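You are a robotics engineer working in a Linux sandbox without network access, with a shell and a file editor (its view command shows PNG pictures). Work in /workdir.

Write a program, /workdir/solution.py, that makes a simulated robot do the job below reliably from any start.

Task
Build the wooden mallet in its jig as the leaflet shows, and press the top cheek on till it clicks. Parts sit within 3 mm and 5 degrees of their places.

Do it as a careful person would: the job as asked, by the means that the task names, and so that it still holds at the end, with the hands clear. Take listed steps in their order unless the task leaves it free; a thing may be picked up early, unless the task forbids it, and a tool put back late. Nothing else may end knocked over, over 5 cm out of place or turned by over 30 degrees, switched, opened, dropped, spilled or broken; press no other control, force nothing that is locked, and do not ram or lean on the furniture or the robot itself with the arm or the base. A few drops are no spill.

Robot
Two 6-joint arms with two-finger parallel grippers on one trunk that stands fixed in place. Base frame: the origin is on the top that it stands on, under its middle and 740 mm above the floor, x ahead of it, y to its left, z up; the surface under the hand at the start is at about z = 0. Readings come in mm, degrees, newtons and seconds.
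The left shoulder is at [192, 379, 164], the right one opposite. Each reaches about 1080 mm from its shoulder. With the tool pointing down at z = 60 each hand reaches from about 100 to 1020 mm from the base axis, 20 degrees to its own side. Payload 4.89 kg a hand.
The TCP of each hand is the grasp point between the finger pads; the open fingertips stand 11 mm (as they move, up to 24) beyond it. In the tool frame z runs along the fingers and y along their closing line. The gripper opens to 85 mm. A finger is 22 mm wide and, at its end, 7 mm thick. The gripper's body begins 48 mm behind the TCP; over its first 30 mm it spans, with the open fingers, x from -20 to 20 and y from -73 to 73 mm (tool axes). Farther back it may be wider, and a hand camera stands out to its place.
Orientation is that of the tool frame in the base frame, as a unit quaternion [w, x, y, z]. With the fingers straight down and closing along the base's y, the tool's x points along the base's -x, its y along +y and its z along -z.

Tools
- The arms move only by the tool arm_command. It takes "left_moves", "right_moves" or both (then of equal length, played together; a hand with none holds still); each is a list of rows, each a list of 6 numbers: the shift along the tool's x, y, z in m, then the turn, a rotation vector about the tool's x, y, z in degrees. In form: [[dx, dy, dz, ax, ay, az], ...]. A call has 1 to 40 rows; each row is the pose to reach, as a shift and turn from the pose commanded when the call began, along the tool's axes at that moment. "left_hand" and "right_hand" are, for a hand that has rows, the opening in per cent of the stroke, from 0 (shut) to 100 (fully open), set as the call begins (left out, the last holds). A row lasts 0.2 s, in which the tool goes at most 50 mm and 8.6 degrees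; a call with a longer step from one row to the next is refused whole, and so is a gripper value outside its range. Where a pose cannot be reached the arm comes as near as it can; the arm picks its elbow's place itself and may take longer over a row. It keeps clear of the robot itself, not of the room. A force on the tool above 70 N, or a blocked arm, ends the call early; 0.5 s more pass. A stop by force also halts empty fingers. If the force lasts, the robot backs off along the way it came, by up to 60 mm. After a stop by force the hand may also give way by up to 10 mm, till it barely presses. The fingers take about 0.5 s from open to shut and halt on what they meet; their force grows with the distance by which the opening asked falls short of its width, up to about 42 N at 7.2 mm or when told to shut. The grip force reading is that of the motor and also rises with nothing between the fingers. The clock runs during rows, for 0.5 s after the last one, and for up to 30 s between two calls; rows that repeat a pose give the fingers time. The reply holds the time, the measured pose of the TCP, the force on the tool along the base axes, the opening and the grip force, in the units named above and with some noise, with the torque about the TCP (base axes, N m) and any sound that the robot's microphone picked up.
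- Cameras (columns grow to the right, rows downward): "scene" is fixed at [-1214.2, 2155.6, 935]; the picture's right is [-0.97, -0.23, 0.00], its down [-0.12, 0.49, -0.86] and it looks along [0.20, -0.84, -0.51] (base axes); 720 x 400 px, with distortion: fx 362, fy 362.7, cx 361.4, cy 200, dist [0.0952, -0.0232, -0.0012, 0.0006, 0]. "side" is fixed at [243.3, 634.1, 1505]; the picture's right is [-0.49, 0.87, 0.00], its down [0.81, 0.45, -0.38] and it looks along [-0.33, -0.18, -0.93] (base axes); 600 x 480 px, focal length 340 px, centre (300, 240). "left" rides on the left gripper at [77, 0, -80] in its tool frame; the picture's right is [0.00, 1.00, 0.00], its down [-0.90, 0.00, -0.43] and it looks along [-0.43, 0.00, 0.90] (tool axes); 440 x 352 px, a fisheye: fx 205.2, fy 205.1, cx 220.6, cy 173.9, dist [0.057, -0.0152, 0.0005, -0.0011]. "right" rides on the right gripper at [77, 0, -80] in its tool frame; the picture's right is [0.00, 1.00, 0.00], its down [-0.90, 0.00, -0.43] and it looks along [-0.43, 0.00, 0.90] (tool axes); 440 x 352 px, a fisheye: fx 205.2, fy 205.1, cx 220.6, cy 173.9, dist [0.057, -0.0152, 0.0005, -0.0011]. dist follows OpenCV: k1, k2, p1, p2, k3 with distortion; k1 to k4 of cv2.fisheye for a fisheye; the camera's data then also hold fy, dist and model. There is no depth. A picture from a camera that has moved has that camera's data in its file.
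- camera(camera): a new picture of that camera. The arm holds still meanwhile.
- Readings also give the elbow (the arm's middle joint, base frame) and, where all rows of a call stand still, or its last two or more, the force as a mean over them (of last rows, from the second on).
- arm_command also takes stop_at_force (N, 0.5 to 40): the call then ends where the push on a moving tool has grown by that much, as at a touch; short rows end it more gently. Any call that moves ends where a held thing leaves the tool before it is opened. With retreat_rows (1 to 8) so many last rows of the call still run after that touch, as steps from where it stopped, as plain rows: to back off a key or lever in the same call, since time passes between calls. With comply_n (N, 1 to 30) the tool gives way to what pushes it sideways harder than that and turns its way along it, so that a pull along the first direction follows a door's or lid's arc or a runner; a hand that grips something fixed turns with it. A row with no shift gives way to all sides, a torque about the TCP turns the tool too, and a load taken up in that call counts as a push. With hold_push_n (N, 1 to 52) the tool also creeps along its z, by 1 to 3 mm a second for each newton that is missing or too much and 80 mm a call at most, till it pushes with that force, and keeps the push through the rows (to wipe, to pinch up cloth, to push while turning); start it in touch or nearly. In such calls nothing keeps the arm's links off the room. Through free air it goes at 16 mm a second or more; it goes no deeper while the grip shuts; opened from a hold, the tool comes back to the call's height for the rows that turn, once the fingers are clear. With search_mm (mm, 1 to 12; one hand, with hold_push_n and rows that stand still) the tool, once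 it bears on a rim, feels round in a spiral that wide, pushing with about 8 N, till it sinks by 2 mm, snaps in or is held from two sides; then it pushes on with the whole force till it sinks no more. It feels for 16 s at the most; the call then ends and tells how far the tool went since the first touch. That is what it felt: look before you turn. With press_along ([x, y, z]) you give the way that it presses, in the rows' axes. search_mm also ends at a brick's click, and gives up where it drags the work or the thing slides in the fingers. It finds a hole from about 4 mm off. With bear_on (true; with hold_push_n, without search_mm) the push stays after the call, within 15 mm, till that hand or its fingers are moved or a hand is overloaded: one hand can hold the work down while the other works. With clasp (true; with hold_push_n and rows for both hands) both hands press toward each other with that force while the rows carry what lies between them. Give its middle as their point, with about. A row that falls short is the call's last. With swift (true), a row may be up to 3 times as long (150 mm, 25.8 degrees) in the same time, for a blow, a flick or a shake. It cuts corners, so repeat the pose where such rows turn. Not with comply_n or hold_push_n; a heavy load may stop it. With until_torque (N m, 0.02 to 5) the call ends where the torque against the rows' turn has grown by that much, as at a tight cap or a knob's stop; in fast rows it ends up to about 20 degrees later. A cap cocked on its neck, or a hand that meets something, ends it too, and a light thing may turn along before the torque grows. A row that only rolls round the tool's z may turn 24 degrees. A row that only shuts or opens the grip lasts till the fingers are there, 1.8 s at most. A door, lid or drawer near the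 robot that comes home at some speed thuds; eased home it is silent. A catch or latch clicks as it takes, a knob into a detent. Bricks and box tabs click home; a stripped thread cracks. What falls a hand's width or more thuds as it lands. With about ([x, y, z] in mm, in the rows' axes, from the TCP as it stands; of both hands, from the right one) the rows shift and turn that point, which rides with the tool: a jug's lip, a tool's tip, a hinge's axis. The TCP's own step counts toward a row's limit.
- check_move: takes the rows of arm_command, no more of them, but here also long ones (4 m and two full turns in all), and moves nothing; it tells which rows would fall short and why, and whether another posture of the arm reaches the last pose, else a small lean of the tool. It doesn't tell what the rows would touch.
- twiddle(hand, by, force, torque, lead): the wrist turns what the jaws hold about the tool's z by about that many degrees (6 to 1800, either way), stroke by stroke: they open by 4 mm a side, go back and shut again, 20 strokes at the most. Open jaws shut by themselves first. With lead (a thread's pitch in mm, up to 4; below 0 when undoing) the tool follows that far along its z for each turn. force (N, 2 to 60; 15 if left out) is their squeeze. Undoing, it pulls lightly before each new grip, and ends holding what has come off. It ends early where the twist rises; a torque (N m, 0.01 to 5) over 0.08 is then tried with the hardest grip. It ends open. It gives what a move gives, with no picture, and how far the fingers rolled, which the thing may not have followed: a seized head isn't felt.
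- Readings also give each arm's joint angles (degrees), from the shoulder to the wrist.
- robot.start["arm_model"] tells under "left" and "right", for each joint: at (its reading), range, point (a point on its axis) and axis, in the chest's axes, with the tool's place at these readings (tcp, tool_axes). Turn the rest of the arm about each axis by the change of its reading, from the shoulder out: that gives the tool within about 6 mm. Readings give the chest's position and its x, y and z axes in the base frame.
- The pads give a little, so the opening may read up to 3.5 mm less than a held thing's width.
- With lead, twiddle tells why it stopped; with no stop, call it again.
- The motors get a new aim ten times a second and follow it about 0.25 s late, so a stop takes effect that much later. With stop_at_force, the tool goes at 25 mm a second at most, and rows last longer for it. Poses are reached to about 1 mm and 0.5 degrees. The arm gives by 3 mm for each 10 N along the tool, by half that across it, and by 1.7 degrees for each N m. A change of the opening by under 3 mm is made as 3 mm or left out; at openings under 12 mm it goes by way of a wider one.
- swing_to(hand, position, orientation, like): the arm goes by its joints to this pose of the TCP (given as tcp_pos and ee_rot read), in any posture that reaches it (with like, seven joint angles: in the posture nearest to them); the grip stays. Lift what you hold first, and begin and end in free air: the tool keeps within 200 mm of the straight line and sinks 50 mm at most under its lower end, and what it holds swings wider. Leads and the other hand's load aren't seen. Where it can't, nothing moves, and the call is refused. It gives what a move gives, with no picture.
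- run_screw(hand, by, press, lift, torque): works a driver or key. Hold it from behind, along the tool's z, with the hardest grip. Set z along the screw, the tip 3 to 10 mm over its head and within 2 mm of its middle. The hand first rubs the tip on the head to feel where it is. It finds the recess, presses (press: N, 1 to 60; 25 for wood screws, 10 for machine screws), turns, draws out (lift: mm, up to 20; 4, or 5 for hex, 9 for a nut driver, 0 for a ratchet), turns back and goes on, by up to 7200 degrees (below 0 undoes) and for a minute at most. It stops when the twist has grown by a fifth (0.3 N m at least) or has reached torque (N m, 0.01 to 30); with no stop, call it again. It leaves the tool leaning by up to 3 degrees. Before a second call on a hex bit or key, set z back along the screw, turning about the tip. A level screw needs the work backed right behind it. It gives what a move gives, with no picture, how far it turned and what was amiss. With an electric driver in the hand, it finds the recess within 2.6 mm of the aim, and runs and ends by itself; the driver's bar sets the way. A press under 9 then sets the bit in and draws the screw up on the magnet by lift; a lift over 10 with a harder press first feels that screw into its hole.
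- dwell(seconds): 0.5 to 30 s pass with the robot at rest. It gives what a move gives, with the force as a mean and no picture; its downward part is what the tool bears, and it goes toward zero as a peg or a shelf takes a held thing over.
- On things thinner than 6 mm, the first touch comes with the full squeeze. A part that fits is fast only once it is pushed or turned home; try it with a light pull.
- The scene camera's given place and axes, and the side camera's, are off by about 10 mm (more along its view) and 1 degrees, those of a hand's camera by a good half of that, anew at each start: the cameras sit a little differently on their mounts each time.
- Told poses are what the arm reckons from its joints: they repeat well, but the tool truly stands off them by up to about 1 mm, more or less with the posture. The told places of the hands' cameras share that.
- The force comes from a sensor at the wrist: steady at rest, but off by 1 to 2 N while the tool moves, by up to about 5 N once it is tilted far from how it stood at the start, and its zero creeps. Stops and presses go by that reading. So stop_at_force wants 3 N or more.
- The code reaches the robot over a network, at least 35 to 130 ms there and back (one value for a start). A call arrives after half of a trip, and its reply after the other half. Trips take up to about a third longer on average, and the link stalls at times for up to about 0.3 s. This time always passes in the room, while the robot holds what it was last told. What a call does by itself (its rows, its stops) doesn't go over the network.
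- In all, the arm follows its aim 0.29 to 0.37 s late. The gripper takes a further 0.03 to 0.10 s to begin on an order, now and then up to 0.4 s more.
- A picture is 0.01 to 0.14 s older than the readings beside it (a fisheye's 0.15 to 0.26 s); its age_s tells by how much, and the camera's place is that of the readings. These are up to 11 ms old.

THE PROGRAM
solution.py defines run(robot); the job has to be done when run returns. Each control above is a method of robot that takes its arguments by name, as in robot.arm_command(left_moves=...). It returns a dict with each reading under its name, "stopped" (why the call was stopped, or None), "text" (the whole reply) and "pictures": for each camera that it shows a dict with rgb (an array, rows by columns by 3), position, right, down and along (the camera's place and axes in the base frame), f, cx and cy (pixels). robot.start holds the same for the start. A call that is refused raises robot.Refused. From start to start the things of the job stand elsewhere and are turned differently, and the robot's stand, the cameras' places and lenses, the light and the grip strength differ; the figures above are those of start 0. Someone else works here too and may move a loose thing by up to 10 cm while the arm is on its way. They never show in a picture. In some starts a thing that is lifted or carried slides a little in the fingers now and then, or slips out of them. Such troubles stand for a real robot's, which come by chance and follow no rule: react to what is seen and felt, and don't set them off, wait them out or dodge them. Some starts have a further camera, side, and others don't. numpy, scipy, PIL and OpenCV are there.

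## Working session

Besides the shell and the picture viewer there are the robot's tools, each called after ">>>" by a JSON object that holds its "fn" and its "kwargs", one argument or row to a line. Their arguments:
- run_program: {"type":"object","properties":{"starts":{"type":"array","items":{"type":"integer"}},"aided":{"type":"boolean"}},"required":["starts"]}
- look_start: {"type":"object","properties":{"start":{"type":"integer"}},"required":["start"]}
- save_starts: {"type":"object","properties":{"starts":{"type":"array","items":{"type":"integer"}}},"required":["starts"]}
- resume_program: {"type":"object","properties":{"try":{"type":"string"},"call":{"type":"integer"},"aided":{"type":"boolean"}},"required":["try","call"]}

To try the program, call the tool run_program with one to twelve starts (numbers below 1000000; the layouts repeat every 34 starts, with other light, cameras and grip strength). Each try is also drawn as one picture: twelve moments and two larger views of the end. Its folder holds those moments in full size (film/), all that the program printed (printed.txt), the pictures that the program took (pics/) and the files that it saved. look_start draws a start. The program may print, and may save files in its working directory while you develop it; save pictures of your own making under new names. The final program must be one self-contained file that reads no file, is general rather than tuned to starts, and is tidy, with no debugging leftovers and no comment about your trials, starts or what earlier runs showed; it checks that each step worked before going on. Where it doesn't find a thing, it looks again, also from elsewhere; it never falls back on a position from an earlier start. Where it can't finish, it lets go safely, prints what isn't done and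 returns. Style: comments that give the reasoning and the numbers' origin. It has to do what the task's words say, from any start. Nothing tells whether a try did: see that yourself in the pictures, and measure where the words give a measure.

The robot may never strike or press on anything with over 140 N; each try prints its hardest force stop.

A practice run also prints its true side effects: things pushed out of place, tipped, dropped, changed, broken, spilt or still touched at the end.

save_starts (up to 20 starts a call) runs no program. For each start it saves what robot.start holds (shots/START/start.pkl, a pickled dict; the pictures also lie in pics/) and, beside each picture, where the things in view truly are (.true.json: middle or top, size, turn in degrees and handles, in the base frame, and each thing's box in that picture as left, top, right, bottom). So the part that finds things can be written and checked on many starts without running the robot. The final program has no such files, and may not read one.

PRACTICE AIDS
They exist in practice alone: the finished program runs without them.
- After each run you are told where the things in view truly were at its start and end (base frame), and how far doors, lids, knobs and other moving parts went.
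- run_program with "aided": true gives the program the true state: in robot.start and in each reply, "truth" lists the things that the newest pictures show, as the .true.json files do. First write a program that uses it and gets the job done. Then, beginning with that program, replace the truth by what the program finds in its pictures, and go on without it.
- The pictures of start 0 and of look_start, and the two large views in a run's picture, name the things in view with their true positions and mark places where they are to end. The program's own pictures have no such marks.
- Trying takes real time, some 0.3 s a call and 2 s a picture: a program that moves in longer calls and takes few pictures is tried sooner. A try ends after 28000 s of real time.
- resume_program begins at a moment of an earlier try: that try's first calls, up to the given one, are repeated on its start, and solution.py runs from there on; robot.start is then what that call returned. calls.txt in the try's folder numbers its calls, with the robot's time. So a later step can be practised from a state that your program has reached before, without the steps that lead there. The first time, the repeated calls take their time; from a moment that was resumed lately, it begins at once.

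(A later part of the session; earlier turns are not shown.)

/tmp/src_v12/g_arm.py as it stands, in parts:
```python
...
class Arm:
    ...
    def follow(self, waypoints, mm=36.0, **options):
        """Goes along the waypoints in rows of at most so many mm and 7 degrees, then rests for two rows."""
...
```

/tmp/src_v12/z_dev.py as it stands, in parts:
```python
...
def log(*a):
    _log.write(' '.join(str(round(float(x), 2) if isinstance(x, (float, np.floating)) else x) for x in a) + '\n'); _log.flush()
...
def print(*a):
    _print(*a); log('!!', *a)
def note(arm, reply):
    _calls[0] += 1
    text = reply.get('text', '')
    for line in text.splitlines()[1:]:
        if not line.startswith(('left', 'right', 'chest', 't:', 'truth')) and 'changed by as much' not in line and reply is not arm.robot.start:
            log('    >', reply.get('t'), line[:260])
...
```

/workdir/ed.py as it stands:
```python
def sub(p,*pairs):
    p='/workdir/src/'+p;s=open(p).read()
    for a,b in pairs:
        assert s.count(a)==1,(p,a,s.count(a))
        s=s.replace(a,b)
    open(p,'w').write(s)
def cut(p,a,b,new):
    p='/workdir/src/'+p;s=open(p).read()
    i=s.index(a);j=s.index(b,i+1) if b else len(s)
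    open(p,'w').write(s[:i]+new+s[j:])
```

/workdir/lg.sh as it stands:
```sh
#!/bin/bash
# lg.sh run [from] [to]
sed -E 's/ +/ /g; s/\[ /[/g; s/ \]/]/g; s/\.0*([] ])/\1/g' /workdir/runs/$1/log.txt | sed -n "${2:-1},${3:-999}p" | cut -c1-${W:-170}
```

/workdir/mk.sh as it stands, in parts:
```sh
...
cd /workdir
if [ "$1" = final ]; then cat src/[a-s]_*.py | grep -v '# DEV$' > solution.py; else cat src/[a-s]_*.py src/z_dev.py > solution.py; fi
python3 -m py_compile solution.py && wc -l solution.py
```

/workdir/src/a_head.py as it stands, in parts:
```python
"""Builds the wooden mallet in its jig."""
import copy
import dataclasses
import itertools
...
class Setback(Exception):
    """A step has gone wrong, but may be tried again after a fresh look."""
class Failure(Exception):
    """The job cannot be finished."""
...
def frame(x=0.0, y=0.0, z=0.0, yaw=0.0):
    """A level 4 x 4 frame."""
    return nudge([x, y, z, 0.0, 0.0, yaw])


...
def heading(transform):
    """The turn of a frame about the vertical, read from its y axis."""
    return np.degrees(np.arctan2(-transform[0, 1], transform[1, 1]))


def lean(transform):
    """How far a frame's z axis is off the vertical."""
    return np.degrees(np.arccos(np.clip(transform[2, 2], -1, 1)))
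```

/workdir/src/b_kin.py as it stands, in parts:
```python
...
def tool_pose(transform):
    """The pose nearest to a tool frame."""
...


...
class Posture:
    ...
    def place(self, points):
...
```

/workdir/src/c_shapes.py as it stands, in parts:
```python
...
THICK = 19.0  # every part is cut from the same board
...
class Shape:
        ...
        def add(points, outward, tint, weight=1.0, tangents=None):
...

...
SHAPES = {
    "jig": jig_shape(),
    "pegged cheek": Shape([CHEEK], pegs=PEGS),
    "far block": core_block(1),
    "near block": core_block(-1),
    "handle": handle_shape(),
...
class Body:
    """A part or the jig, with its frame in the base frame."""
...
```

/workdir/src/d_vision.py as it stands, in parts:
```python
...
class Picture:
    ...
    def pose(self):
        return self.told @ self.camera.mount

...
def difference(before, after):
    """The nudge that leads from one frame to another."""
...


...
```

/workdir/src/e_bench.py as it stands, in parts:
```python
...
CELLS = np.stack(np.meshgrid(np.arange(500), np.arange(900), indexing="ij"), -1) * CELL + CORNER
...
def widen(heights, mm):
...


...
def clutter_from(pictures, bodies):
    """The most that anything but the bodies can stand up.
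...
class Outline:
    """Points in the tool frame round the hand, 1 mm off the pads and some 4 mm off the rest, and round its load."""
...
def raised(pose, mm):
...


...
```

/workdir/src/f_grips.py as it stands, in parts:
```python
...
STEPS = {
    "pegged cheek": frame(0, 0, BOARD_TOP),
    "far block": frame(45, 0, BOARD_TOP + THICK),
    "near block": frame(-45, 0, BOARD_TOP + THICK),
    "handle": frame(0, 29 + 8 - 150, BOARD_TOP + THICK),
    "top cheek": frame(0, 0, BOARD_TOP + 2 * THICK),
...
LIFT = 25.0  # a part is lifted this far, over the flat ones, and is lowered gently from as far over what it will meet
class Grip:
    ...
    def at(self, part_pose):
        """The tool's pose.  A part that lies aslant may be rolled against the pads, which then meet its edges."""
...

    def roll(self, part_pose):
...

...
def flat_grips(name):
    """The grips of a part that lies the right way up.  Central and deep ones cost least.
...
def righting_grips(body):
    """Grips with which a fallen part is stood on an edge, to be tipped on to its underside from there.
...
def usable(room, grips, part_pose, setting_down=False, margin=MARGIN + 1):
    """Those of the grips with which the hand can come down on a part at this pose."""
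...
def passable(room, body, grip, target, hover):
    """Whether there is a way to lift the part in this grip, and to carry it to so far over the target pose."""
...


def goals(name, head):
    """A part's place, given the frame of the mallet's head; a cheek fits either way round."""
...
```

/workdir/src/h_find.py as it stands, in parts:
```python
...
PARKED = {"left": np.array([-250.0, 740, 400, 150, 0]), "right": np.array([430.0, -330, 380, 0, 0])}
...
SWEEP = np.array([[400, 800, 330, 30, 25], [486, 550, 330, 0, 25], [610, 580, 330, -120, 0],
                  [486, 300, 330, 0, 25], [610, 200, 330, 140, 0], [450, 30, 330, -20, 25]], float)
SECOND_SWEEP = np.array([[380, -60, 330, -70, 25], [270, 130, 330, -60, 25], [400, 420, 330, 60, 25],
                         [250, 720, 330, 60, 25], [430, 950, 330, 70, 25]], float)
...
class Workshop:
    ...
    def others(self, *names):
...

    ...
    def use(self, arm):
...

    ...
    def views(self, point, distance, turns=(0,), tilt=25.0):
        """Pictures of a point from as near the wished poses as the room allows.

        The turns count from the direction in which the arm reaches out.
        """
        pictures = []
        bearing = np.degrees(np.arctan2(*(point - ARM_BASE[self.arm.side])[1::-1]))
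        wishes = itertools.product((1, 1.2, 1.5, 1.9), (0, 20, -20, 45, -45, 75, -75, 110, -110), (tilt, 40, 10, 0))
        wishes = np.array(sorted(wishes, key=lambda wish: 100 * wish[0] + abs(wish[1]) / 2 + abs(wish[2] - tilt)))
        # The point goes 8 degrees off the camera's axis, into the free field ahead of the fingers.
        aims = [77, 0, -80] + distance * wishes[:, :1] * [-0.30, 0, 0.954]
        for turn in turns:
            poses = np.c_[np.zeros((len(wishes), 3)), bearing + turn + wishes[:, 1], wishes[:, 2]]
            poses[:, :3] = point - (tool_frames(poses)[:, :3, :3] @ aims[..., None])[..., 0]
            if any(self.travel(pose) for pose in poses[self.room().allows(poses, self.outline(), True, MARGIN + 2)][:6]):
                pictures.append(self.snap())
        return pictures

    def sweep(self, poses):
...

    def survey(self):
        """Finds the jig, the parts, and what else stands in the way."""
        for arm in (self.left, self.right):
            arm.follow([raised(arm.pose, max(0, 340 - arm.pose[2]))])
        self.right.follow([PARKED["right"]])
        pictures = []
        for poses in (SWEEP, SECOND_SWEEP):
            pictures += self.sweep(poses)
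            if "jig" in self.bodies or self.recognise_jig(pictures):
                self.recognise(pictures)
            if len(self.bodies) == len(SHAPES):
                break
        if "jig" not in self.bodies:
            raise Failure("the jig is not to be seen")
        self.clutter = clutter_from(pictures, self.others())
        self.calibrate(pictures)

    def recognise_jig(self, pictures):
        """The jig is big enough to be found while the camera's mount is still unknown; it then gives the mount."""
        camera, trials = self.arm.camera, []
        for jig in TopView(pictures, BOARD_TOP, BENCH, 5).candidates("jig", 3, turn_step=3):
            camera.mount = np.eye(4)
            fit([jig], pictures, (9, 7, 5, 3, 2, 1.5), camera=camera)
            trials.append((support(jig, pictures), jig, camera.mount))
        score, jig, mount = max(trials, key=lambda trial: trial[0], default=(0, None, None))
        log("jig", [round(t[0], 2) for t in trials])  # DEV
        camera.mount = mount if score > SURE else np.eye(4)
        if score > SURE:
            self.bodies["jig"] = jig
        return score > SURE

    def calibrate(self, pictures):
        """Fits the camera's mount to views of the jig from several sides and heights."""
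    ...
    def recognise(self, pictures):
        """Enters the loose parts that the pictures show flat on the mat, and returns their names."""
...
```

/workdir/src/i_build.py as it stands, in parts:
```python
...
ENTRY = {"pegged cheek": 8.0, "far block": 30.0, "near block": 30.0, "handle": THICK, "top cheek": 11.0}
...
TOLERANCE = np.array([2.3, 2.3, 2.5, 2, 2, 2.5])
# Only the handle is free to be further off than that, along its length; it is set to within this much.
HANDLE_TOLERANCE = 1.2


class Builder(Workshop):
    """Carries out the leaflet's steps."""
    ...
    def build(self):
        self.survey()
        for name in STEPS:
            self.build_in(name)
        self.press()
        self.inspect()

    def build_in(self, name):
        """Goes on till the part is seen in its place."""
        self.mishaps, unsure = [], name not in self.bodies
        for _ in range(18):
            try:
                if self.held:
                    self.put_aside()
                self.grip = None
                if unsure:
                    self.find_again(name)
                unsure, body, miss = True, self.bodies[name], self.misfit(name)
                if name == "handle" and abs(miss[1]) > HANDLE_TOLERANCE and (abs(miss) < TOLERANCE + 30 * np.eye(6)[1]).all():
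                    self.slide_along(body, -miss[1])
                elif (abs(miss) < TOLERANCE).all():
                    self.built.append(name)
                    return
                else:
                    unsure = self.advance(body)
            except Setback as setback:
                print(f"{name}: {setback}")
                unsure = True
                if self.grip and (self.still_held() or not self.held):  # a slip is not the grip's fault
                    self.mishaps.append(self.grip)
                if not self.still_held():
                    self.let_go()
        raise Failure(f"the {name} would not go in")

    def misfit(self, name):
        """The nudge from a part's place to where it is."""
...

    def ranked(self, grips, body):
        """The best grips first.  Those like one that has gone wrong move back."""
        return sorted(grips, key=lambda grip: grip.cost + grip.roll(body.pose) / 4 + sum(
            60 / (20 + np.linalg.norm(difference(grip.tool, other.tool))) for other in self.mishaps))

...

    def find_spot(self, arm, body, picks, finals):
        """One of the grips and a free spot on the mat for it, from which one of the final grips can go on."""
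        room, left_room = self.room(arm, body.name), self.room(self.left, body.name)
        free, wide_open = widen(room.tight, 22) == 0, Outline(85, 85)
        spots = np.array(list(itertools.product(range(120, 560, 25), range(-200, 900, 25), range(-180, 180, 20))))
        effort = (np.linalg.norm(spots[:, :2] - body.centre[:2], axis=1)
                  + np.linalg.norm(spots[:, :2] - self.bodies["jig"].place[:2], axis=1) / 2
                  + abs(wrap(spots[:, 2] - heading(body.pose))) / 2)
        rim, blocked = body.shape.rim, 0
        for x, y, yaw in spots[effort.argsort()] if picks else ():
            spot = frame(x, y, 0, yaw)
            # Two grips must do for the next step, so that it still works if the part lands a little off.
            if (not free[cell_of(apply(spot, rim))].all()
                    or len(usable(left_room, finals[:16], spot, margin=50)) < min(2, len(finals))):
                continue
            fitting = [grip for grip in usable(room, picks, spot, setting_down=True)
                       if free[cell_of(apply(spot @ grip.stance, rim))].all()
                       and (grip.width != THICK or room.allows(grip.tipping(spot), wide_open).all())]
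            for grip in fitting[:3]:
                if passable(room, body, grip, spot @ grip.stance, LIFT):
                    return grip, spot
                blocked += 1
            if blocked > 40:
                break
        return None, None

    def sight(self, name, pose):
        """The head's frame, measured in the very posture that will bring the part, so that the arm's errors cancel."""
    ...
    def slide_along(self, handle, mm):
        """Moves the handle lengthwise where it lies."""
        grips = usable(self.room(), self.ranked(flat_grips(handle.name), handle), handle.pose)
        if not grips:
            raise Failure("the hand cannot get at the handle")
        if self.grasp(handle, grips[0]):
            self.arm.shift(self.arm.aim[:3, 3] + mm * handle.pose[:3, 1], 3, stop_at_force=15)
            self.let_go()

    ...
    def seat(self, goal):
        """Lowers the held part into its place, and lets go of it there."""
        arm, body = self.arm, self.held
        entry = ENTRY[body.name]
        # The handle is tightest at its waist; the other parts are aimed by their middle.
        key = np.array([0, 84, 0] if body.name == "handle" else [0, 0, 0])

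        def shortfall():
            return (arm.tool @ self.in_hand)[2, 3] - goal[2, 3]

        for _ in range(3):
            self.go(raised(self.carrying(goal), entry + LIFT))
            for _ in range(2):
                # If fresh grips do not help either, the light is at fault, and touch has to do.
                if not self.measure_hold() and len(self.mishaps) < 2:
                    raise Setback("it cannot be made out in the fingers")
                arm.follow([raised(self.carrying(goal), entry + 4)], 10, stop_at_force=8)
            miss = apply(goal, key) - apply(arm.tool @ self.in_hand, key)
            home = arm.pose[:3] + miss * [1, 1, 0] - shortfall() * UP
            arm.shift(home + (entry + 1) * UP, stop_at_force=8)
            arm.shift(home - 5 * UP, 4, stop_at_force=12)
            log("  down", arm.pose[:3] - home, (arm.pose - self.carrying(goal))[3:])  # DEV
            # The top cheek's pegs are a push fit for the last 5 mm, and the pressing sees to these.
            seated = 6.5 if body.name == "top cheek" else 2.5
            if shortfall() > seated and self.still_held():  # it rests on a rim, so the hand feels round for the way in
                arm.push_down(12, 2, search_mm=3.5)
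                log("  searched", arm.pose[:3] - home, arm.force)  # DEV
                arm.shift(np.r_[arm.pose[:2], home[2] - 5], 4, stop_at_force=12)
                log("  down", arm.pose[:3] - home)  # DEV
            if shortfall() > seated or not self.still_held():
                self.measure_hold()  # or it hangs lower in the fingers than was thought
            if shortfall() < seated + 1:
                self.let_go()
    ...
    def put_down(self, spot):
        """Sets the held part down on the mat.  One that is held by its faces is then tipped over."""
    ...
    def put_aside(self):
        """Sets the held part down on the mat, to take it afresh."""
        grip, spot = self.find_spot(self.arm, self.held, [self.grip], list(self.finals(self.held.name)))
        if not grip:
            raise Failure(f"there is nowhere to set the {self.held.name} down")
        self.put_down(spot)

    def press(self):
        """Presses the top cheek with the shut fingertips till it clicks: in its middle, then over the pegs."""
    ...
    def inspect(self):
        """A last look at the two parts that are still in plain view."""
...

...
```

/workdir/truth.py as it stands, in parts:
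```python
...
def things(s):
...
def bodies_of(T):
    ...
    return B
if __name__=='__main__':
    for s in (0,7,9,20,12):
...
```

```bash
cd /workdir && cat > /tmp/e.py <<'EOF'
from ed import *
sub('a_head.py',('import copy\n',''))
cut('i_build.py','    def ranked(','    def find_spot(','''    def cost(self, grip):
        """Grips like one that has gone wrong cost more."""
        return grip.cost + sum(60 / (20 + np.linalg.norm(difference(grip.tool, other.tool))) for other in self.mishaps)

    def picks(self, arm, body):
        """The best grips with which a hand can take the part as it lies."""
        grips = flat_grips(body.name) if lean(body.pose) <= 50 else righting_grips(body)
        grips = usable(self.room(arm), grips, body.pose)
        return sorted(grips, key=lambda grip: self.cost(grip) + grip.roll(body.pose) / 4)[:10]

    def finals(self, name):
        """The grips with which the left hand can bring a part into its place, each with the index of its goal."""
        room, grips = self.room(self.left, without=name), [grip for grip in flat_grips(name) if grip.firm]
        return sorted(((grip, turn) for turn, goal in enumerate(goals(name, self.bodies["jig"].pose))
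                       for grip in usable(room, grips, goal)), key=lambda final: self.cost(final[0]))

    def advance(self, body):
        """Builds the part in, or else moves it to where it can be better gripped.  Returns whether it was moved."""
        name, finals = body.name, self.finals(body.name)
        # A part that has fallen on the jig or lies askew goes back to the mat first.
        if lean(body.pose) < 1 and body.place[2] < 1:
            room = self.room(self.left, without=name)
            picks = usable(self.room(self.left), [grip for grip, _ in finals], body.pose)
            for grip, turn in [final for final in finals if final[0] in picks][:12]:
                goal = goals(name, self.bodies["jig"].pose)[turn]
                if passable(room, body, grip, goal, ENTRY[name] + LIFT):
                    log(name, "direct", tool_pose(grip.tool), grip.opening)  # DEV
                    self.use(self.left)
                    head = self.sight(name, grip.at(goal))
                    if not self.take(body, grip):
                        return False
                    self.seat(goals(name, head)[turn])
                    return True
        for arm in (self.left, self.right):
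            grip, spot = self.find_spot(arm, body, self.picks(arm, body))
            if grip:
                log(name, "relay", arm.side, tool_pose(grip.tool), grip.at(body.pose), grip.opening, spot[:3, 3], heading(spot))  # DEV
                self.use(arm)
                if not self.take(body, grip):
                    return False
                self.put_down(spot)
                return True
        raise Failure(f"neither hand can get at the {name}")

''')
sub('i_build.py',('def find_spot(self, arm, body, picks, finals):','def find_spot(self, arm, body, picks):'),
('''        free, wide_open = widen(room.tight, 22) == 0, Outline(85, 85)
''','''        free, wide_open = widen(room.tight, 22) == 0, Outline(85, 85)
        finals = [grip for grip, _ in self.finals(body.name)[:16]]
'''),('usable(left_room, finals[:16], spot','usable(left_room, finals, spot'),
('[self.grip], list(self.finals(self.held.name)))','[self.grip])'),
('grips = usable(self.room(), self.ranked(flat_grips(handle.name), handle), handle.pose)','grips = self.picks(self.arm, handle)'),
('''                unsure, body, miss = True, self.bodies[name], self.misfit(name)
                if name == "handle" and abs(miss[1]) > HANDLE_TOLERANCE and (abs(miss) < TOLERANCE + 30 * np.eye(6)[1]).all():
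                    self.slide_along(body, -miss[1])
                elif (abs(miss) < TOLERANCE).all():
                    self.built.append(name)
                    return
                else:
                    unsure = self.advance(body)
''','''                unsure, body, miss = True, self.bodies[name], self.misfit(name)
                if (abs(miss) > TOLERANCE + SLACK.get(name, 0)).any():
                    unsure = self.advance(body)
                elif name == "handle" and abs(miss[1]) > 1.2:
                    self.slide_along(body, -miss[1])
                else:
                    self.built.append(name)
                    return
'''),
('''# Only the handle is free to be further off than that, along its length; it is set to within this much.
HANDLE_TOLERANCE = 1.2
''','''# How much further off a part may be and still be in: the handle can be slid along its slot, and the top
# cheek sticks on its pegs till it is pressed.
SLACK = {"handle": np.array([0, 30, 0, 0, 0, 0]), "top cheek": np.array([0, 0, 5, 3, 3, 0])}
'''),
('''            # The top cheek's pegs are a push fit for the last 5 mm, and the pressing sees to these.
            seated = 6.5 if body.name == "top cheek" else 2.5
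''',''),
('''        entry = ENTRY[body.name]
''','''        entry = ENTRY[body.name]
        seated = 5.5 if body.name == "top cheek" else 2.5  # halfway down its pegs, the pressing does the rest
'''))
cut('h_find.py','    def survey(self):','    def recognise_jig(','''    def survey(self):
        """Finds the jig, the parts, and what else stands in the way."""
        for arm in (self.left, self.right):
            arm.follow([raised(arm.pose, max(0, 340 - arm.pose[2]))])
        self.right.follow([PARKED["right"]])
        pictures = []
        for poses in (SWEEP, SECOND_SWEEP):
            pictures += self.sweep(poses)
            if "jig" in self.bodies or self.recognise_jig(pictures):
                self.recognise(pictures)
            if len(self.bodies) == len(SHAPES):
                break
        if "jig" not in self.bodies:
            raise Setback("the jig is not to be seen")
        self.clutter = clutter_from(pictures, self.others())
        self.calibrate(pictures)

''')
sub('i_build.py',('''        self.survey()
        for name in STEPS:
            self.build_in(name)
        self.press()
        self.inspect()
''','''        self.insist(self.survey)
        for name in STEPS:
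            self.build_in(name)
        self.insist(self.press)
        self.insist(self.inspect)

    @staticmethod
    def insist(step):
        for _ in range(2):
            try:
                return step()
            except Setback as setback:
                print(f"{step.__name__}: {setback}")
        return step()
'''))
sub('h_find.py',('''        pictures = []
        for poses in (SWEEP, SECOND_SWEEP):
            pictures += self.sweep(poses)
            if "jig" in''','''        self.bodies, pictures = {}, []
        for poses in (SWEEP, SECOND_SWEEP):
            pictures += self.sweep(poses)
            if "jig" in'''))
sub('z_dev.py',("for line in text.splitlines()[1:]:","for line in text.splitlines():"),
("and 'changed by as much' not in line and","and 'changed by as much' not in line and not line.startswith(_skip) and _fresh(line) and"),
("def note(","_skip = ('done', 'ok')\n_seen = set()\ndef _fresh(line):\n    if 'hardest' not in line: return True\n    new = line not in _seen; _seen.add(line); return new\ndef note("))
EOF
./py /tmp/e.py && ./mk.sh && cat > t5.py <<'EOF'
from truth import *
def scene(s):
    T=things(s);B=bodies_of(T);cl=np.zeros(CELLS.shape[:2],np.float32)
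    sl=[t['centre'][1] for t in T if t['name'].startswith('new sand')]
    jy=sl[0]+490 if sl else 265 if s==7 else None
    if jy is None: jy=round((B['handle'].place[1]+115-65)/100)*100+65
    B['jig']=Body('jig',frame(272,jy))
    cl[np.linalg.norm(CELLS-[260,jy-490],axis=-1)<26]=84
    cl[(abs(CELLS[...,0]-290)<120)&(abs(CELLS[...,1]-jy+810)<140)]=250
    L=[t for t in T if t['name']=='mallet leaflet']
    x,y,yaw=(*L[0]['centre'][:2],L[0]['yaw']+90) if L else (max(570,B['handle'].place[0]+165),jy-150,0)
    q=(CELLS-[x,y])@frame(yaw=yaw)[:2,:2]
    cl=np.maximum(cl,np.where(abs(q[...,1])<215,np.clip((q[...,0]+100)*2.5,0,280),0)).astype(np.float32)
    cl[CELLS[...,0]<-50]=280;cl[np.linalg.norm(CELLS-[60,420],axis=-1)<150]=0
    return B,cl
class FakeArm:
    def __init__(s,side):s.side=side
def builder(s):
    b=Builder.__new__(Builder);b.left,b.right=FakeArm('left'),FakeArm('right');b.arm=b.left
    b.bodies,b.clutter=scene(s);b.built=[];b.held=None;b.mishaps=[];b.o=[]
    b.use=lambda arm:None;b.sight=lambda n,p:b.bodies['jig'].pose
    def take(body,grip):b.cur=body;b.grip=grip;return True
    def seat(goal):b.cur.pose=goal;b.o.append(d(b.grip))
    def put(spot):b.cur.pose=spot if b.grip.width==THICK else spot@b.grip.stance;b.o.append('>'+d(b.grip))
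    b.take,b.seat,b.put_down=take,seat,put
    return b
d=lambda g:f"t{tool_pose(g.tool)[4]:.0f}"+('' if g.firm else 'S')+('' if g.opening-g.width>10 else 'n')
def plan(s):
    b=builder(s);t=time.time()
    for n in STEPS:
        if n not in b.bodies:b.o.append('?');b.bodies[n]=Body(n,goals(n,b.bodies['jig'].pose)[0])
        for _ in range(4):
            if abs(b.misfit(n)).max()<1:break
            try:b.advance(b.bodies[n])
            except Failure as f:b.o.append('FAIL');b.bodies[n].pose=goals(n,b.bodies['jig'].pose)[0]
        b.built.append(n);b.o.append('|')
    return f"{s} {b.bodies['jig'].place[1]:.0f} {' '.join(b.o)} {time.time()-t:.0f}s"
import truth,dev
globals()['Builder'].advance.__globals__['log']=lambda *a:0
if __name__=='__main__':
    import multiprocessing as mp
    with mp.Pool(4) as p:
        for r in p.imap(plan,range(34)):print(r,flush=True)
EOF
nproc; cat truth.py | head -30; time OMP_NUM_THREADS=1 ./py t5.py
```

```text
1794 solution.py
2
from dev import *
import json
def things(s):
    th={}
    for f in glob.glob(f'shots/{s}/pics/*.true.json'):
        for t in json.load(open(f))['things']:th[(t['name'],tuple(t['centre']))]=t
    return list(th.values())
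def bodies_of(T):
    B={}
    for t in T:
        x,y,z=t['centre'];n=t['name'];yaw=t['yaw']+90
        if n.startswith('pegged'):B['pegged cheek']=Body('pegged cheek',frame(x,y,0,yaw))
        if n.startswith('smooth'):B['top cheek']=Body('top cheek',frame(x,y,0,yaw))
        if n=='mallet handle':B['handle']=Body('handle',frame(x,y,0,yaw))
        if 'core' in n:
            k='far block' if t['tilt']<90 else 'near block'
            B[k]=Body(k,frame(x,y,0,yaw)@frame(5.9 if k[0]=='f' else -5.9))
    return B
if __name__=='__main__':
    for s in (0,7,9,20,12):
        print(s,[(t['name'],t['centre'],t['size'],t['yaw']) for t in things(s) if 'sleeve' in t['name'] or 'leaf' in t['name']])
    print({k:(b.place,heading(b.pose)) for k,b in bodies_of(things(0)).items()})
0 565 t15 | t15 | t15 | t25 | t15 | 5s
1 465 t15 | t15 | t20 | t25 | t15 | 5s
2 565 t15 | t15 | t15 | t25 | t15 | 5s
3 465 t15 | t15 | t20 | t25 | t15 | 5s
4 565 t15 | t15 | t15 | t25 | t36 | 6s
5 565 t36 | t15 | t15 | t25 | t15 | 6s
6 565 >t15S t15 | t15 | t15 | t25 | t15 | 9s
7 265 t15 | t15 | t25 | t25 | t15 | 6s
8 465 t15 | t15 | t20 | t25 | t15 | 5s
9 265 t15 | >t36S t25 | t15 | t25 | t15 | 7s
10 565 t15 | t15 | t15 | t25 | >t0 t20 | 10s
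11 415 t15 | t15 | t15 | t25 | t15 | 6s
12 365 t15 | t15 | t20 | t25 | t15 | 8s
13 565 t15 | t15 | t15 | t25 | t15 | 8s
14 565 t15 | t8 | FAIL | t25 | t15 | 9s
15 565 >t20S t15 | t15 | t15 | t25 | t8 | 10s
16 465 t15 | t8 | t20 | t25 | t15 | 7s
17 515 t15 | t20 | t20 | t25 | t15 | 5s
18 565 >t15S t8 | t15 | t15 | t25 | t15 | 8s
19 565 t15 | t15 | >t30 t15 | t25 | t0 | 7s
20 265 t30 | t15 | t15 | t25 | t15 | 5s
21 365 t20 | t15 | t20 | t25 | t15 | 6s
22 565 t15 | t15 | t15 | t25 | t20 | 5s
23 565 t15 | t15 | >t25 t15 | t25 | t15 | 7s
24 415 t15 | t15 | t15 | t25 | t15 | 5s
25 515 t15 | t15 | t20 | >t25S t25 | t15 | 7s
26 565 t15 | t15 | >t15S t15 | t25 | >t-8 t20 | 10s
27 565 t15 | t15 | t15 | t25 | t8 | 5s
28 565 t15 | t15 | t15 | t25 | t15 | 5s
29 565 t8 | >t15S t15 | t15 | t25 | t15 | 7s
30 565 t0 | t15 | FAIL | t30 | t15 | 6s
31 565 t15 | t15 | t15 | t25 | t15 | 5s
32 465 t15 | t0 | t20 | t25 | t15 | 4s
33 565 >t15S t15 | t15 | t15 | t25 | t15 | 5s
real	0m57.937s
user	1m51.625s
sys	0m1.242s
```

```bash
cd /workdir && cat > /tmp/a.py <<'EOF'
from t5 import *
for s in (14,30):
    b=builder(s)
    print(s,{k:(v.place.round(),round(heading(v.pose))) for k,v in b.bodies.items()},[(t['centre'],t['yaw']) for t in things(s) if t['name']=='mallet leaflet'])
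    for n in ('pegged cheek','far block'):b.bodies[n].pose=goals(n,b.bodies['jig'].pose)[0]
    body=b.bodies['near block']
    for arm in (b.left,b.right):
        print(arm.side,[d(g) for g in b.picks(arm,body)])
    r=b.room(b.left);h=np.clip(r.tight[100:450,350:800],0,100)*2.5
    cv2.imwrite(f'/tmp/h{s}.png',cv2.resize(h[::-1,::-1].astype(np.uint8),None,fx=1.5,fy=1.5))
cv2.imwrite('m1.png',np.hstack([cv2.imread(f'/tmp/h{s}.png') for s in (14,30)]))
EOF
./py /tmp/a.py; ls shots/14/pics
```

```text
14 {'pegged cheek': (array([211., 806.,   0.]), -32), 'far block': (array([185., 660.,   0.]), -79), 'near block': (array([467., 238.,   0.]), -25), 'handle': (array([405., 494.,   0.]), -2), 'top cheek': (array([148., 171.,   0.]), 0), 'jig': (array([272., 565.,   0.]), 0)} []
left []
right []
30 {'pegged cheek': (array([125., 684.,   0.]), 139), 'far block': (array([261., 798.,   0.]), -25), 'near block': (array([483., 251.,   0.]), -17), 'handle': (array([385., 509.,   0.]), 1), 'top cheek': (array([126., 217.,   0.]), -57), 'jig': (array([272., 565.,   0.]), 0)} []
left []
right []
000_left.json
000_left.png
000_left.true.json
000_right.json
000_right.png
000_right.true.json
000_scene.json
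000_scene.png
000_scene.true.json
000_side.json
000_side.png
000_side.true.json
```

View /workdir/m1.png

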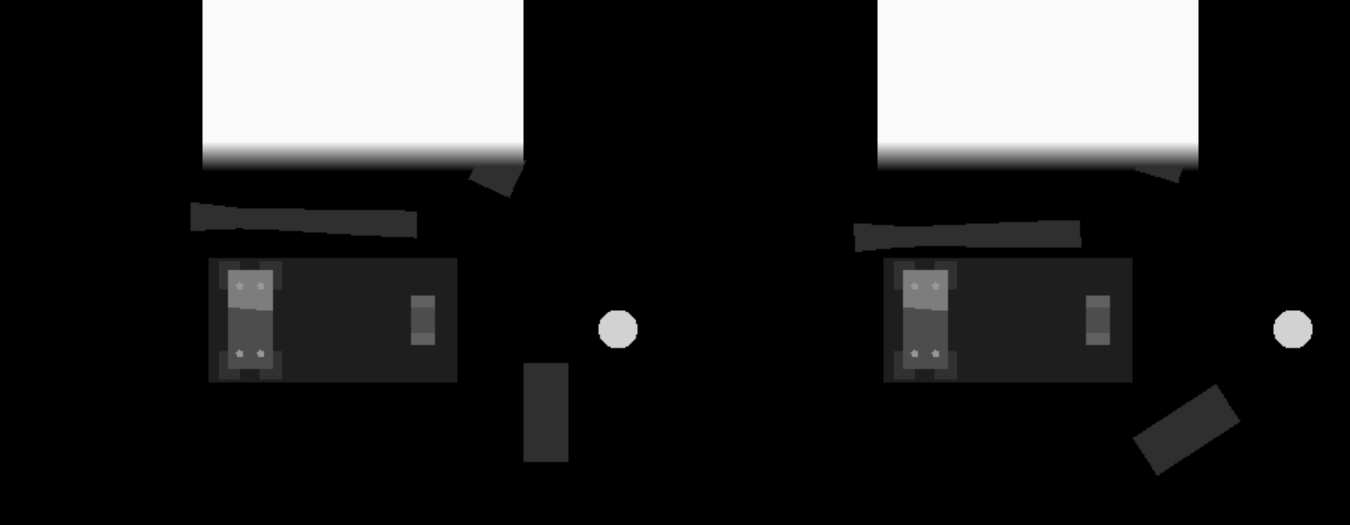

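>>> {"fn": "run_program", "kwargs": {
  "starts": [14,30,3,10,4,26],
  "aided": true
}}

```text
start 14: the program ran to its end; ended at 633 s after 328 calls; force stops 0; side effects: none; picture: runs/013_start14/film.png
truly, at the start (base frame, mm): pegged mallet cheek middle [211.0, 806.0, 25.0], turned -122.0 degrees; mallet core block middle [184.0, 666.0, 10.0], turned -169.0 degrees; mallet core block middle [472.0, 236.0, 10.0], turned -115.0 degrees; mallet handle middle [405.0, 494.0, 9.0], turned -92.0 degrees; smooth mallet cheek middle [148.0, 171.0, 10.0], turned -90.0 degrees; new sanding sleeve middle [260.0, 75.0, 38.0], turned -90.0 degrees; drum washer middle [290.0, -245.0, 149.0], turned -90.0 degrees; sander leaflet middle [599.0, -245.0, 133.0], turned -90.0 degrees; worn sanding sleeve middle [290.0, -245.0, 106.0], turned -90.0 degrees; spindle sanding machine middle [291.0, -245.0, 85.0], turned -90.0 degrees
truly, at the end (base frame, mm): pegged mallet cheek middle [273.0, 565.0, 37.0], turned -90.0 degrees; mallet core block middle [312.0, 565.0, 41.0], turned -90.0 degrees; mallet core block middle [472.0, 236.0, 10.0], turned -115.0 degrees; mallet handle middle [405.0, 494.0, 9.0], turned -92.0 degrees; smooth mallet cheek middle [148.0, 171.0, 10.0], turned -90.0 degrees; spindle knob middle [290.0, -245.0, 166.0], turned -90.0 degrees; drum washer middle [290.0, -245.0, 149.0], turned -90.0 degrees; worn sanding sleeve middle [290.0, -245.0, 106.0], turned -90.0 degrees; mallet leaflet middle [556.0, 507.0, 133.0], turned -92.0 degrees; sander leaflet middle [599.0, -245.0, 133.0], turned -90.0 degrees; spindle sanding machine middle [291.0, -245.0, 85.0], turned -90.0 degrees
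far block: it did not come up
near block: there is no clear way
near block: there is no clear way
near block: there is no clear way
near block: there is no clear way
near block: there is no clear way
near block: there is no clear way
near block: there is no clear way
near block: there is no clear way
near block: there is no clear way
near block: there is no clear way
near block: there is no clear way
near block: there is no clear way
near block: there is no clear way
near block: there is no clear way
near block: there is no clear way
near block: there is no clear way
near block: there is no clear way
near block: there is no clear way
Not done: the near block would not go in.  Parts not built in: near block, handle, top cheek.

start 30: the program ran to its end; ended at 399 s after 208 calls; force stops 0; side effects: none; picture: runs/013_start30/film.png
truly, at the start (base frame, mm): pegged mallet cheek middle [125.0, 684.0, 25.0], turned 49.0 degrees; mallet core block middle [256.0, 800.0, 10.0], turned -115.0 degrees; mallet core block middle [489.0, 249.0, 10.0], turned -107.0 degrees; mallet handle middle [385.0, 509.0, 9.0], turned -89.0 degrees; smooth mallet cheek middle [126.0, 217.0, 10.0], turned -147.0 degrees; new sanding sleeve middle [260.0, 75.0, 38.0], turned -90.0 degrees; spindle knob middle [290.0, -245.0, 166.0], turned -90.0 degrees; drum washer middle [290.0, -245.0, 149.0], turned -90.0 degrees; sander leaflet middle [599.0, -245.0, 133.0], turned -90.0 degrees; worn sanding sleeve middle [290.0, -245.0, 106.0], turned -90.0 degrees
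truly, at the end (base frame, mm): pegged mallet cheek middle [273.0, 566.0, 37.0], turned -90.0 degrees; mallet core block middle [312.0, 566.0, 41.0], turned -90.0 degrees; mallet core block middle [234.0, 566.0, 41.0], turned -90.0 degrees; mallet handle middle [272.0, 453.0, 40.0], turned -90.0 degrees; smooth mallet cheek middle [273.0, 566.0, 60.0], turned -90.0 degrees; spindle knob middle [290.0, -245.0, 166.0], turned -90.0 degrees; drum washer middle [290.0, -245.0, 149.0], turned -90.0 degrees; mallet leaflet middle [595.0, 547.0, 133.0], turned -96.0 degrees; worn sanding sleeve middle [290.0, -245.0, 106.0], turned -90.0 degrees; sander leaflet middle [599.0, -245.0, 133.0], turned -90.0 degrees; spindle sanding machine middle [291.0, -245.0, 85.0], turned -90.0 degrees
far block: it is not where it was
The mallet is built, and its top cheek has clicked.

start 3: the program ran to its end; ended at 545 s after 290 calls; force stops 0; side effects: none; picture: runs/013_start3/film.png
truly, at the start (base frame, mm): pegged mallet cheek middle [176.0, 697.0, 25.0], turned -111.0 degrees; mallet core block middle [454.0, 608.0, 10.0], turned -1.0 degrees; mallet core block middle [400.0, 80.0, 10.0], turned -118.0 degrees; mallet handle middle [410.0, 372.0, 9.0], turned -102.0 degrees; smooth mallet cheek middle [244.0, 93.0, 10.0], turned -100.0 degrees; new sanding sleeve middle [260.0, -25.0, 38.0], turned -90.0 degrees; mallet leaflet middle [624.0, 443.0, 133.0], turned -93.0 degrees
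truly, at the end (base frame, mm): pegged mallet cheek middle [273.0, 465.0, 37.0], turned -90.0 degrees; mallet core block middle [312.0, 466.0, 41.0], turned -90.0 degrees; mallet core block middle [233.0, 465.0, 41.0], turned -90.0 degrees; mallet handle middle [273.0, 352.0, 40.0], turned -90.0 degrees; smooth mallet cheek middle [273.0, 465.0, 60.0], turned -90.0 degrees; spindle knob middle [290.0, -345.0, 166.0], turned -90.0 degrees; drum washer middle [290.0, -345.0, 149.0], turned -90.0 degrees; worn sanding sleeve middle [290.0, -345.0, 106.0], turned -90.0 degrees; mallet leaflet middle [624.0, 443.0, 133.0], turned -93.0 degrees; sander leaflet middle [599.0, -345.0, 133.0], turned -90.0 degrees; spindle sanding machine middle [291.0, -345.0, 85.0], turned -90.0 degrees
pegged cheek: the arm did not get to its goal (stopped in row 6 (left hand): the held thing left the tool; the commanded pose is now the measured one)
near block: it did not come up
near block: the arm did not get to its goal (stopped in row 6 (left hand): the held thing left the tool; the commanded pose is now the measured one)
handle: the arm did not get to its goal (stopped in row 6 (left hand): the held thing left the tool; the commanded pose is now the measured one)
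The mallet is built, and its top cheek has clicked.

start 10: the program ran to its end; ended at 412 s after 208 calls; force stops 0; side effects: none; picture: runs/013_start10/film.png
truly, at the start (base frame, mm): pegged mallet cheek middle [127.0, 694.0, 25.0], turned -118.0 degrees; mallet core block middle [282.0, 721.0, 10.0], turned 77.0 degrees; mallet core block middle [363.0, 216.0, 10.0], turned -117.0 degrees; mallet handle middle [398.0, 467.0, 9.0], turned -84.0 degrees; smooth mallet cheek middle [102.0, 252.0, 10.0], turned 132.0 degrees; mallet leaflet middle [584.0, 475.0, 133.0], turned -96.0 degrees; spindle knob middle [290.0, -245.0, 166.0], turned -90.0 degrees; new sanding sleeve middle [260.0, 75.0, 38.0], turned -90.0 degrees; drum washer middle [290.0, -245.0, 149.0], turned -90.0 degrees; sander leaflet middle [599.0, -245.0, 133.0], turned -90.0 degrees; worn sanding sleeve middle [290.0, -245.0, 106.0], turned -90.0 degrees; spindle sanding machine middle [291.0, -245.0, 85.0], turned -90.0 degrees
truly, at the end (base frame, mm): pegged mallet cheek middle [271.0, 566.0, 37.0], turned -90.0 degrees; mallet core block middle [310.0, 566.0, 41.0], turned -90.0 degrees; mallet core block middle [232.0, 566.0, 41.0], turned -90.0 degrees; mallet handle middle [271.0, 452.0, 40.0], turned -90.0 degrees; smooth mallet cheek middle [-4.0, 284.0, 10.0], turned -65.0 degrees; new sanding sleeve middle [260.0, 75.0, 38.0], turned -90.0 degrees
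near block: the fingers shut to 0 mm
top cheek: the arm did not get to its goal (stopped in row 6 (right hand): the held thing left the tool; the commanded pose is now the measured one)
Not done: neither hand can get at the top cheek.  Parts not built in: top cheek.

start 4: the program ran to its end; ended at 558 s after 278 calls; force stops 0; side effects: none; picture: runs/013_start4/film.png
truly, at the start (base frame, mm): pegged mallet cheek middle [180.0, 693.0, 25.0], turned 84.0 degrees; mallet core block middle [349.0, 700.0, 10.0], turned -116.0 degrees; mallet core block middle [315.0, 216.0, 10.0], turned -62.0 degrees; mallet handle middle [402.0, 471.0, 9.0], turned -94.0 degrees; smooth mallet cheek middle [79.0, 270.0, 10.0], turned -126.0 degrees; new sanding sleeve middle [260.0, 75.0, 38.0], turned -90.0 degrees; spindle knob middle [290.0, -245.0, 166.0], turned -90.0 degrees; drum washer middle [290.0, -245.0, 149.0], turned -90.0 degrees; worn sanding sleeve middle [290.0, -245.0, 106.0], turned -90.0 degrees; spindle sanding machine middle [291.0, -245.0, 85.0], turned -90.0 degrees; sander leaflet middle [599.0, -245.0, 133.0], turned -90.0 degrees
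truly, at the end (base frame, mm): pegged mallet cheek middle [272.0, 566.0, 37.0], turned 90.0 degrees; mallet core block middle [312.0, 565.0, 41.0], turned -90.0 degrees; mallet core block middle [233.0, 565.0, 41.0], turned -90.0 degrees; mallet handle middle [272.0, 458.0, 40.0], turned -90.0 degrees; smooth mallet cheek middle [272.0, 566.0, 60.0], turned -90.0 degrees; spindle knob middle [290.0, -245.0, 166.0], turned -90.0 degrees; drum washer middle [290.0, -245.0, 149.0], turned -90.0 degrees; mallet leaflet middle [560.0, 452.0, 133.0], turned -91.0 degrees; worn sanding sleeve middle [290.0, -245.0, 106.0], turned -90.0 degrees; sander leaflet middle [599.0, -245.0, 133.0], turned -90.0 degrees; spindle sanding machine middle [291.0, -245.0, 85.0], turned -90.0 degrees
top cheek: the arm did not get to its goal (stopped in row 19 (right hand): the held thing left the tool; the commanded pose is now the measured one)
top cheek: it does not go in
Not done: the handle is not in its place.  Parts not built in: none.

start 26: the program ran to its end; ended at 494 s after 266 calls; force stops 0; side effects: none; picture: runs/013_start26/film.png
truly, at the start (base frame, mm): pegged mallet cheek middle [256.0, 748.0, 25.0], turned -88.0 degrees; mallet core block middle [392.0, 704.0, 10.0], turned -177.0 degrees; mallet core block middle [270.0, 154.0, 10.0], turned -98.0 degrees; mallet handle middle [412.0, 454.0, 9.0], turned -87.0 degrees; smooth mallet cheek middle [112.0, 247.0, 10.0], turned 110.0 degrees; new sanding sleeve middle [260.0, 75.0, 38.0], turned -90.0 degrees; spindle knob middle [290.0, -245.0, 166.0], turned -90.0 degrees; drum washer middle [290.0, -245.0, 149.0], turned -90.0 degrees; mallet leaflet middle [564.0, 420.0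, 133.0], turned -87.0 degrees; sander leaflet middle [599.0, -245.0, 133.0], turned -90.0 degrees; worn sanding sleeve middle [290.0, -245.0, 106.0], turned -90.0 degrees
truly, at the end (base frame, mm): pegged mallet cheek middle [273.0, 566.0, 37.0], turned -90.0 degrees; mallet core block middle [312.0, 566.0, 41.0], turned -90.0 degrees; mallet handle middle [272.0, 453.0, 40.0], turned -90.0 degrees; smooth mallet cheek middle [273.0, 566.0, 60.0], turned -90.0 degrees; spindle knob middle [290.0, -245.0, 166.0], turned -90.0 degrees; drum washer middle [290.0, -245.0, 149.0], turned -90.0 degrees; worn sanding sleeve middle [290.0, -245.0, 106.0], turned -90.0 degrees; mallet leaflet middle [564.0, 420.0, 133.0], turned -87.0 degrees; sander leaflet middle [599.0, -245.0, 133.0], turned -90.0 degrees; spindle sanding machine middle [291.0, -245.0, 85.0], turned -90.0 degrees
The mallet is built, and its top cheek has clicked.
```

```bash
cd /workdir && echo 14; W=200 ./lg.sh 013_start14 | sed -n '1,8p;30,62p'; echo; echo 10; W=200 ./lg.sh 013_start10 | awk '/misfit top/{f=1} f'
```

```text
14
[0][1][2][3][4][5]jig [np.float64(0.59), np.float64(0.92), np.float64(0.41)]
 handle 0.9 [405.5 493.86 -0] -1.88
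 top cheek 0.86 [149.95 171.73 -0] -179.74
 near block 0.85 [467.25 238.37 -0] -25.56
 pegged cheek 0.83 [213.01 805.28 -0] -32.31
 far block 0.83 [185.7 659.95 -0] -79.43
[6][7][8][9][10]calibrated 0.91 [272.45 565.33 -0] 0.01 [-1.8 5.14 0.46 0.04 0.14 0.01]
 misfit pegged cheek [-59.41 239.95 -12.03 -0.01 -0 -32.31]
[24][25][26] found 0.85 [178.57 659.3 0] -77.41 0 true [-0 -0.3 0.5] tilt 0
 misfit far block [-139.01 94.23 -31.01 -0 -0 -77.42]
far block direct [-6.37 0 24.34 180 8] 72.0
[27] mark pegged cheek 0.91 [273.39 565.27 12] -0.19
[28] over 0.86 [-0 0.06 0 -0 0 0]
 gripped 0 [0.3 -0.9 0.4] [-0.04 -0.43 0.46 -0.08 -0.04]
[29] fresh 0.88 true [0 -0.4 0.5] tilt 0
[30] hold 0.98 [-0.02 0.19 0.07 -0.02 0.21 0.01] true [0 -0.3 -0.4] tilt 0
[31] hold 0.97 [0.36 -0.34 0.03 -0.04 -0.25 0.03] true [-0.6 -0.6 -0.2] tilt 1
[32] hold 0.97 [0.27 -0.42 0.06 0.03 -0.04 0.08] true [-0.8 -0.8 0.3] tilt 1
 down [-0.01 0.33 0.32] [-359.88 0.07]
[33][34] again 0.83 2
 found 0.83 [318.77 564.41 32.81] -0.31 2.19 true [-0.6 0.6 -1.1] tilt 0
 misfit far block [1.17 -0.68 1.81 0.51 -2.13 -0.32]
far block relay left [-1.19 0 25.17 -0 15] [316.65 564.33 57.91 -0.31 12.87] 72 [295 675 0] -0.0
[35] over 0.94 [-0.62 0.44 -0.61 -0.16 0.68 0.45]
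 gripped 0 [0.7 -0.5 0.6] [-0.25 0.01 -0 -0.04 -0.22]
[36] fresh 0.68 true [-0 -0 -0.5] tilt 0
[37] hold 0.93 [-0.39 -0.18 -1.12 0.15 1.39 -0.24] true [-0.1 -0 -1.6] tilt 0
[38] hold 0.98 [-0.19 -0.02 -0.8 0.13 1.44 -0.3] true [-0.3 0.1 -0.7] tilt 2
[39][40] again 0.87 2
 found 0.87 [295.33 674.48 0] -0.27 0 true [-0.4 0.5 0.5] tilt 0
 misfit far block [-22.25 109.4 -31.01 -0.01 -0 -0.28]
far block direct [-1.19 0 25.17 -0 15] 72.0
[41] mark pegged cheek 0.9 [272.96 564.89 12] 0.05
[42] over 0.92 [0.12 0.25 0 0 -0 -0.04]
 gripped 0 [0.3 -0.1 0.4] [0.03 0.36 0.63 -0.03 0.06]
[43] fresh 0.86 true [-0.5 -0 0.5] tilt 0
[44] hold 0.99 [-0.34 0 0.19 0.02 -0.13 -0.01] true [-0.7 -0.5 0.7] tilt 0
[45] hold 0.92 [-0.44 0.19 0.46 0.02 0.3 -0.06] true [-0.8 -0.5 -0.1] tilt 0
[46] hold 0.94 [-0.05 -0.1 -0 0.04 0.02 0] true [-0.8 0.3 -0.2] tilt 0
 down [0.43 -0.2 -0.2] [-0.1 -0]
[47][48] again 0.87 2

10
 misfit top cheek [170.02 313.53 -49.97 0.01 -0 42.09]
top cheek relay right [30 0 23 -0 0] [79.14 232.11 23 -137.92 -0] 72 [120 250 0] -80.0
[53][54][55][56][57]calibrated 0.94 [272.06 565.48 0] 0.11 [7.78 -2.83 8.99 0.13 0.51 -0.39]
[58] over 0.98 [-0.16 1.03 0 -0 -0 -0.28]
 gripped 0 [0 -0.6 0.1] [-0.15 -0.66 -0.4 0.15 0.04]
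[59] fresh 0.86 true [0.5 -0.7 0.5] tilt 0
[60] hold 0.95 [0.15 -0.4 -0.84 -0.01 -0.08 0.05] true [0.7 -0.8 0.1] tilt 0
 > 362.1 stopped in row 6 (right hand): the held thing left the tool; the commanded pose is now the measured one
!! top cheek: the arm did not get to its goal (stopped in row 6 (right hand): the held thing left the tool; the commanded pose is now the measured one)
[61][62] again 0.18 2
[63][64][65] found 0.86 [-3.22 283.81 19] -154.45 180 true [-0.6 -0.5 -0.5] tilt 180
 misfit top cheek [-275.46 -281.23 -30.98 175.57 39.65 0]
!! Not done: neither hand can get at the top cheek Parts not built in: top cheek.
```

```bash
cd /workdir && W=190 ./lg.sh 013_start4 | awk '/misfit handle/{f=1} f' | grep -v -E "fresh|mark|over"
```

```text
 misfit handle [130.28 19.1 -30.99 -0 -0 -4.1]
handle direct [0 7.47 29.35 90 25] 42.05
 gripped 0.85 [1.1 1.3 0.8] [-0.34 0.54 -0.35 0.19 -0.23]
[38] hold 0.93 [-0.05 -0.05 -0.06 0.34 0 0.04] true [0.4 -1.4 0.1] tilt 0
[39] hold 0.9 [0.39 -2.39 -1.99 0.48 0.01 0.03] SLID true [-0.4 1.2 1.7] tilt 0
[40] hold 0.94 [-0.04 0.41 0.26 -0.07 -0.01 0.05] true [-0.5 1 1.6] tilt 1
 down [0.58 0.2 -1.95] [-0.16 0.25]
[41][42] again 0.77 2
 found 0.77 [271.61 453.34 31] 0.08 0 true [-0.6 -0.3 -0.5] tilt 0
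 misfit handle [-0.82 1.1 0.01 -0 -0 0.09]
 misfit top cheek [192.06 294.5 -49.99 0 0 -35.18]
top cheek relay right [-36.62 0 36.56 180 20] [110.26 249.67 36.56 -35.19 20] 72 [120 275 0] 120.0
[43][44][45][46][47]calibrated 0.95 [271.8 565.68 0] -0.58 [1.61 1.32 11.73 -0.21 -0.58 0.88]
 gripped 0.1 [-1.8 -1.5 5] [-0.18 -0.23 0.64 0.31 -0.09]
[50] hold 0.91 [-1.51 0.05 -4.09 -0.02 5.19 0.02] SLID true [-1.4 -1.3 0.5] tilt 5
 > 293.5 stopped in row 19 (right hand): the held thing left the tool; the commanded pose is now the measured one
!! top cheek: the arm did not get to its goal (stopped in row 19 (right hand): the held thing left the tool; the commanded pose is now the measured one)
[51][52] again 0.26 2
[53][54][55] found 0.76 [114.54 265.46 0] -45.27 0 true [2.8 0.7 0.5] tilt 0
 misfit top cheek [-154.66 -301.57 -49.98 -0 -0 -44.69]
top cheek direct [5.81 0 25.77 -0 25] 72.0
 gripped 0.1 [1.3 -1 3.3] [-0.32 -0.4 0.42 -0.15 -0.09]
[59] hold 0.95 [0.08 -0.12 -6.02 0.02 -0.46 0.04] SLID true [0.3 -0.6 0.4] tilt 0
[60] hold 0.55 [4.78 0.37 3.27 -0 7.08 0.05] SLID true [-4.8 -1 -4.2] tilt 16
[61] hold 0.55 [2.63 0.2 -2.52 0 6.43 0.14] SLID true [-11.6 -0.3 -2.5] tilt 1
 down [0.25 0.82 12.06] [0.12 0.18]
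 > 384.4 the left tool went since the first touch: [1.7, 1.8, -3.4]
 searched [1.75 2.12 8.56] [-1.5 0.1 8.9]
 down [1.65 1.62 7.46]
[62] hold 0.74 [2.78 -0.66 3.56 0.01 -0.65 -0.18] SLID true [-15 0.2 0.6] tilt 1
[63] hold 0.78 [2.38 -0.16 0.33 -0 0.01 -0.12] SLID true [-18.3 -0.1 0.7] tilt 0
[64] hold 0.78 [1.17 -0.01 0.02 -0 -0.34 0.04] true [-17.8 0.5 0.2] tilt 0
 down [0.46 -0.18 10.64] [0.13 0.12]
 > 414 the left tool went since the first touch: [-3.6, -2.0, -1.9]
 searched [-3.24 -2.08 8.44] [4.3 -0.5 5.4]
 down [-3.64 -1.88 7.94]
[65] hold 0.79 [0 -0.17 2.34 0 -0.12 0.07] true [-17.6 0.3 2.6] tilt 1
[66] hold 0.81 [-0 0.14 2.57 -0.01 -0.1 -0.02] true [-18.3 0.5 3.5] tilt 0
[67] hold 0.81 [-2.59 0.08 2.11 -0.01 -0.35 0.16] SLID true [-15.5 0.6 0.6] tilt 0
 down [0.26 0.36 10.25] [-0.27 -0.22]
 > 443 the left tool went since the first touch: [1.2, 1.9, -2.1]
 searched [1.06 1.96 7.95] [-1.6 -0.3 7.2]
 down [1.16 1.46 7.55]
[68] hold 0.79 [3.5 0.19 3.08 -0.01 -0.87 -0.16] SLID true [-18.9 0.4 1.2] tilt 0
!! top cheek: it does not go in
[69] hold 0.84 [0 -0.13 0.11 0 0.01 -0.03] true [-18.9 -0.3 0.9] tilt 0
[70][71] again 0.63 2
[72][73][74] found 0.96 [301.11 674.75 0] 179.93 0 true [-0.9 -0.3 0.5] tilt 0
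 misfit top cheek [-27.75 -109.58 -50.01 0 0 0.52]
top cheek direct [-3.41 0 25.17 180 15] 72.0
 gripped 0.1 [0.5 -0.2 -0.2] [0.02 0.12 0.13 -0.01 -0.07]
[78] hold 0.97 [-0.25 0.14 -0.7 0.02 0.32 0.03] true [0.3 -0.6 0.4] tilt 0
[79] hold 0.87 [-0.04 -0.14 -0.57 -0.01 -0.11 -0.11] true [-0.3 -0.4 0.2] tilt 0
[80] hold 0.85 [-0.22 -0.09 -0.92 0 0.18 -0.02] true [-0.2 -0.2 0.1] tilt 0
 down [-0.13 0.41 1.5] [-0.03 -0]
[81][82] again 0.86 2
 found 0.86 [270.87 565.53 50] 179.65 0 true [-1.1 -0.5 1.5] tilt 0
 misfit top cheek [1.38 -0.06 0 0 0 0.23]
touch [0 4] [0 0.57 0.79 0.11 -0.1] [0.3 0.5 0.5]
 > 530 heard: snap
press 30 [-0.2 0.37 -0.81 -0 -0.45] [-5.9 -8.9 32.2]
[83][84] again 0.49 2
[85][86][87] found 0.8 [270.67 458.77 31] 0 0 true [1.3 -0.8 -0.5] tilt 0
 misfit handle [-0.5 6.3 0.01 -0 -0 0.58]
!! Not done: the handle is not in its place Parts not built in: none.
```

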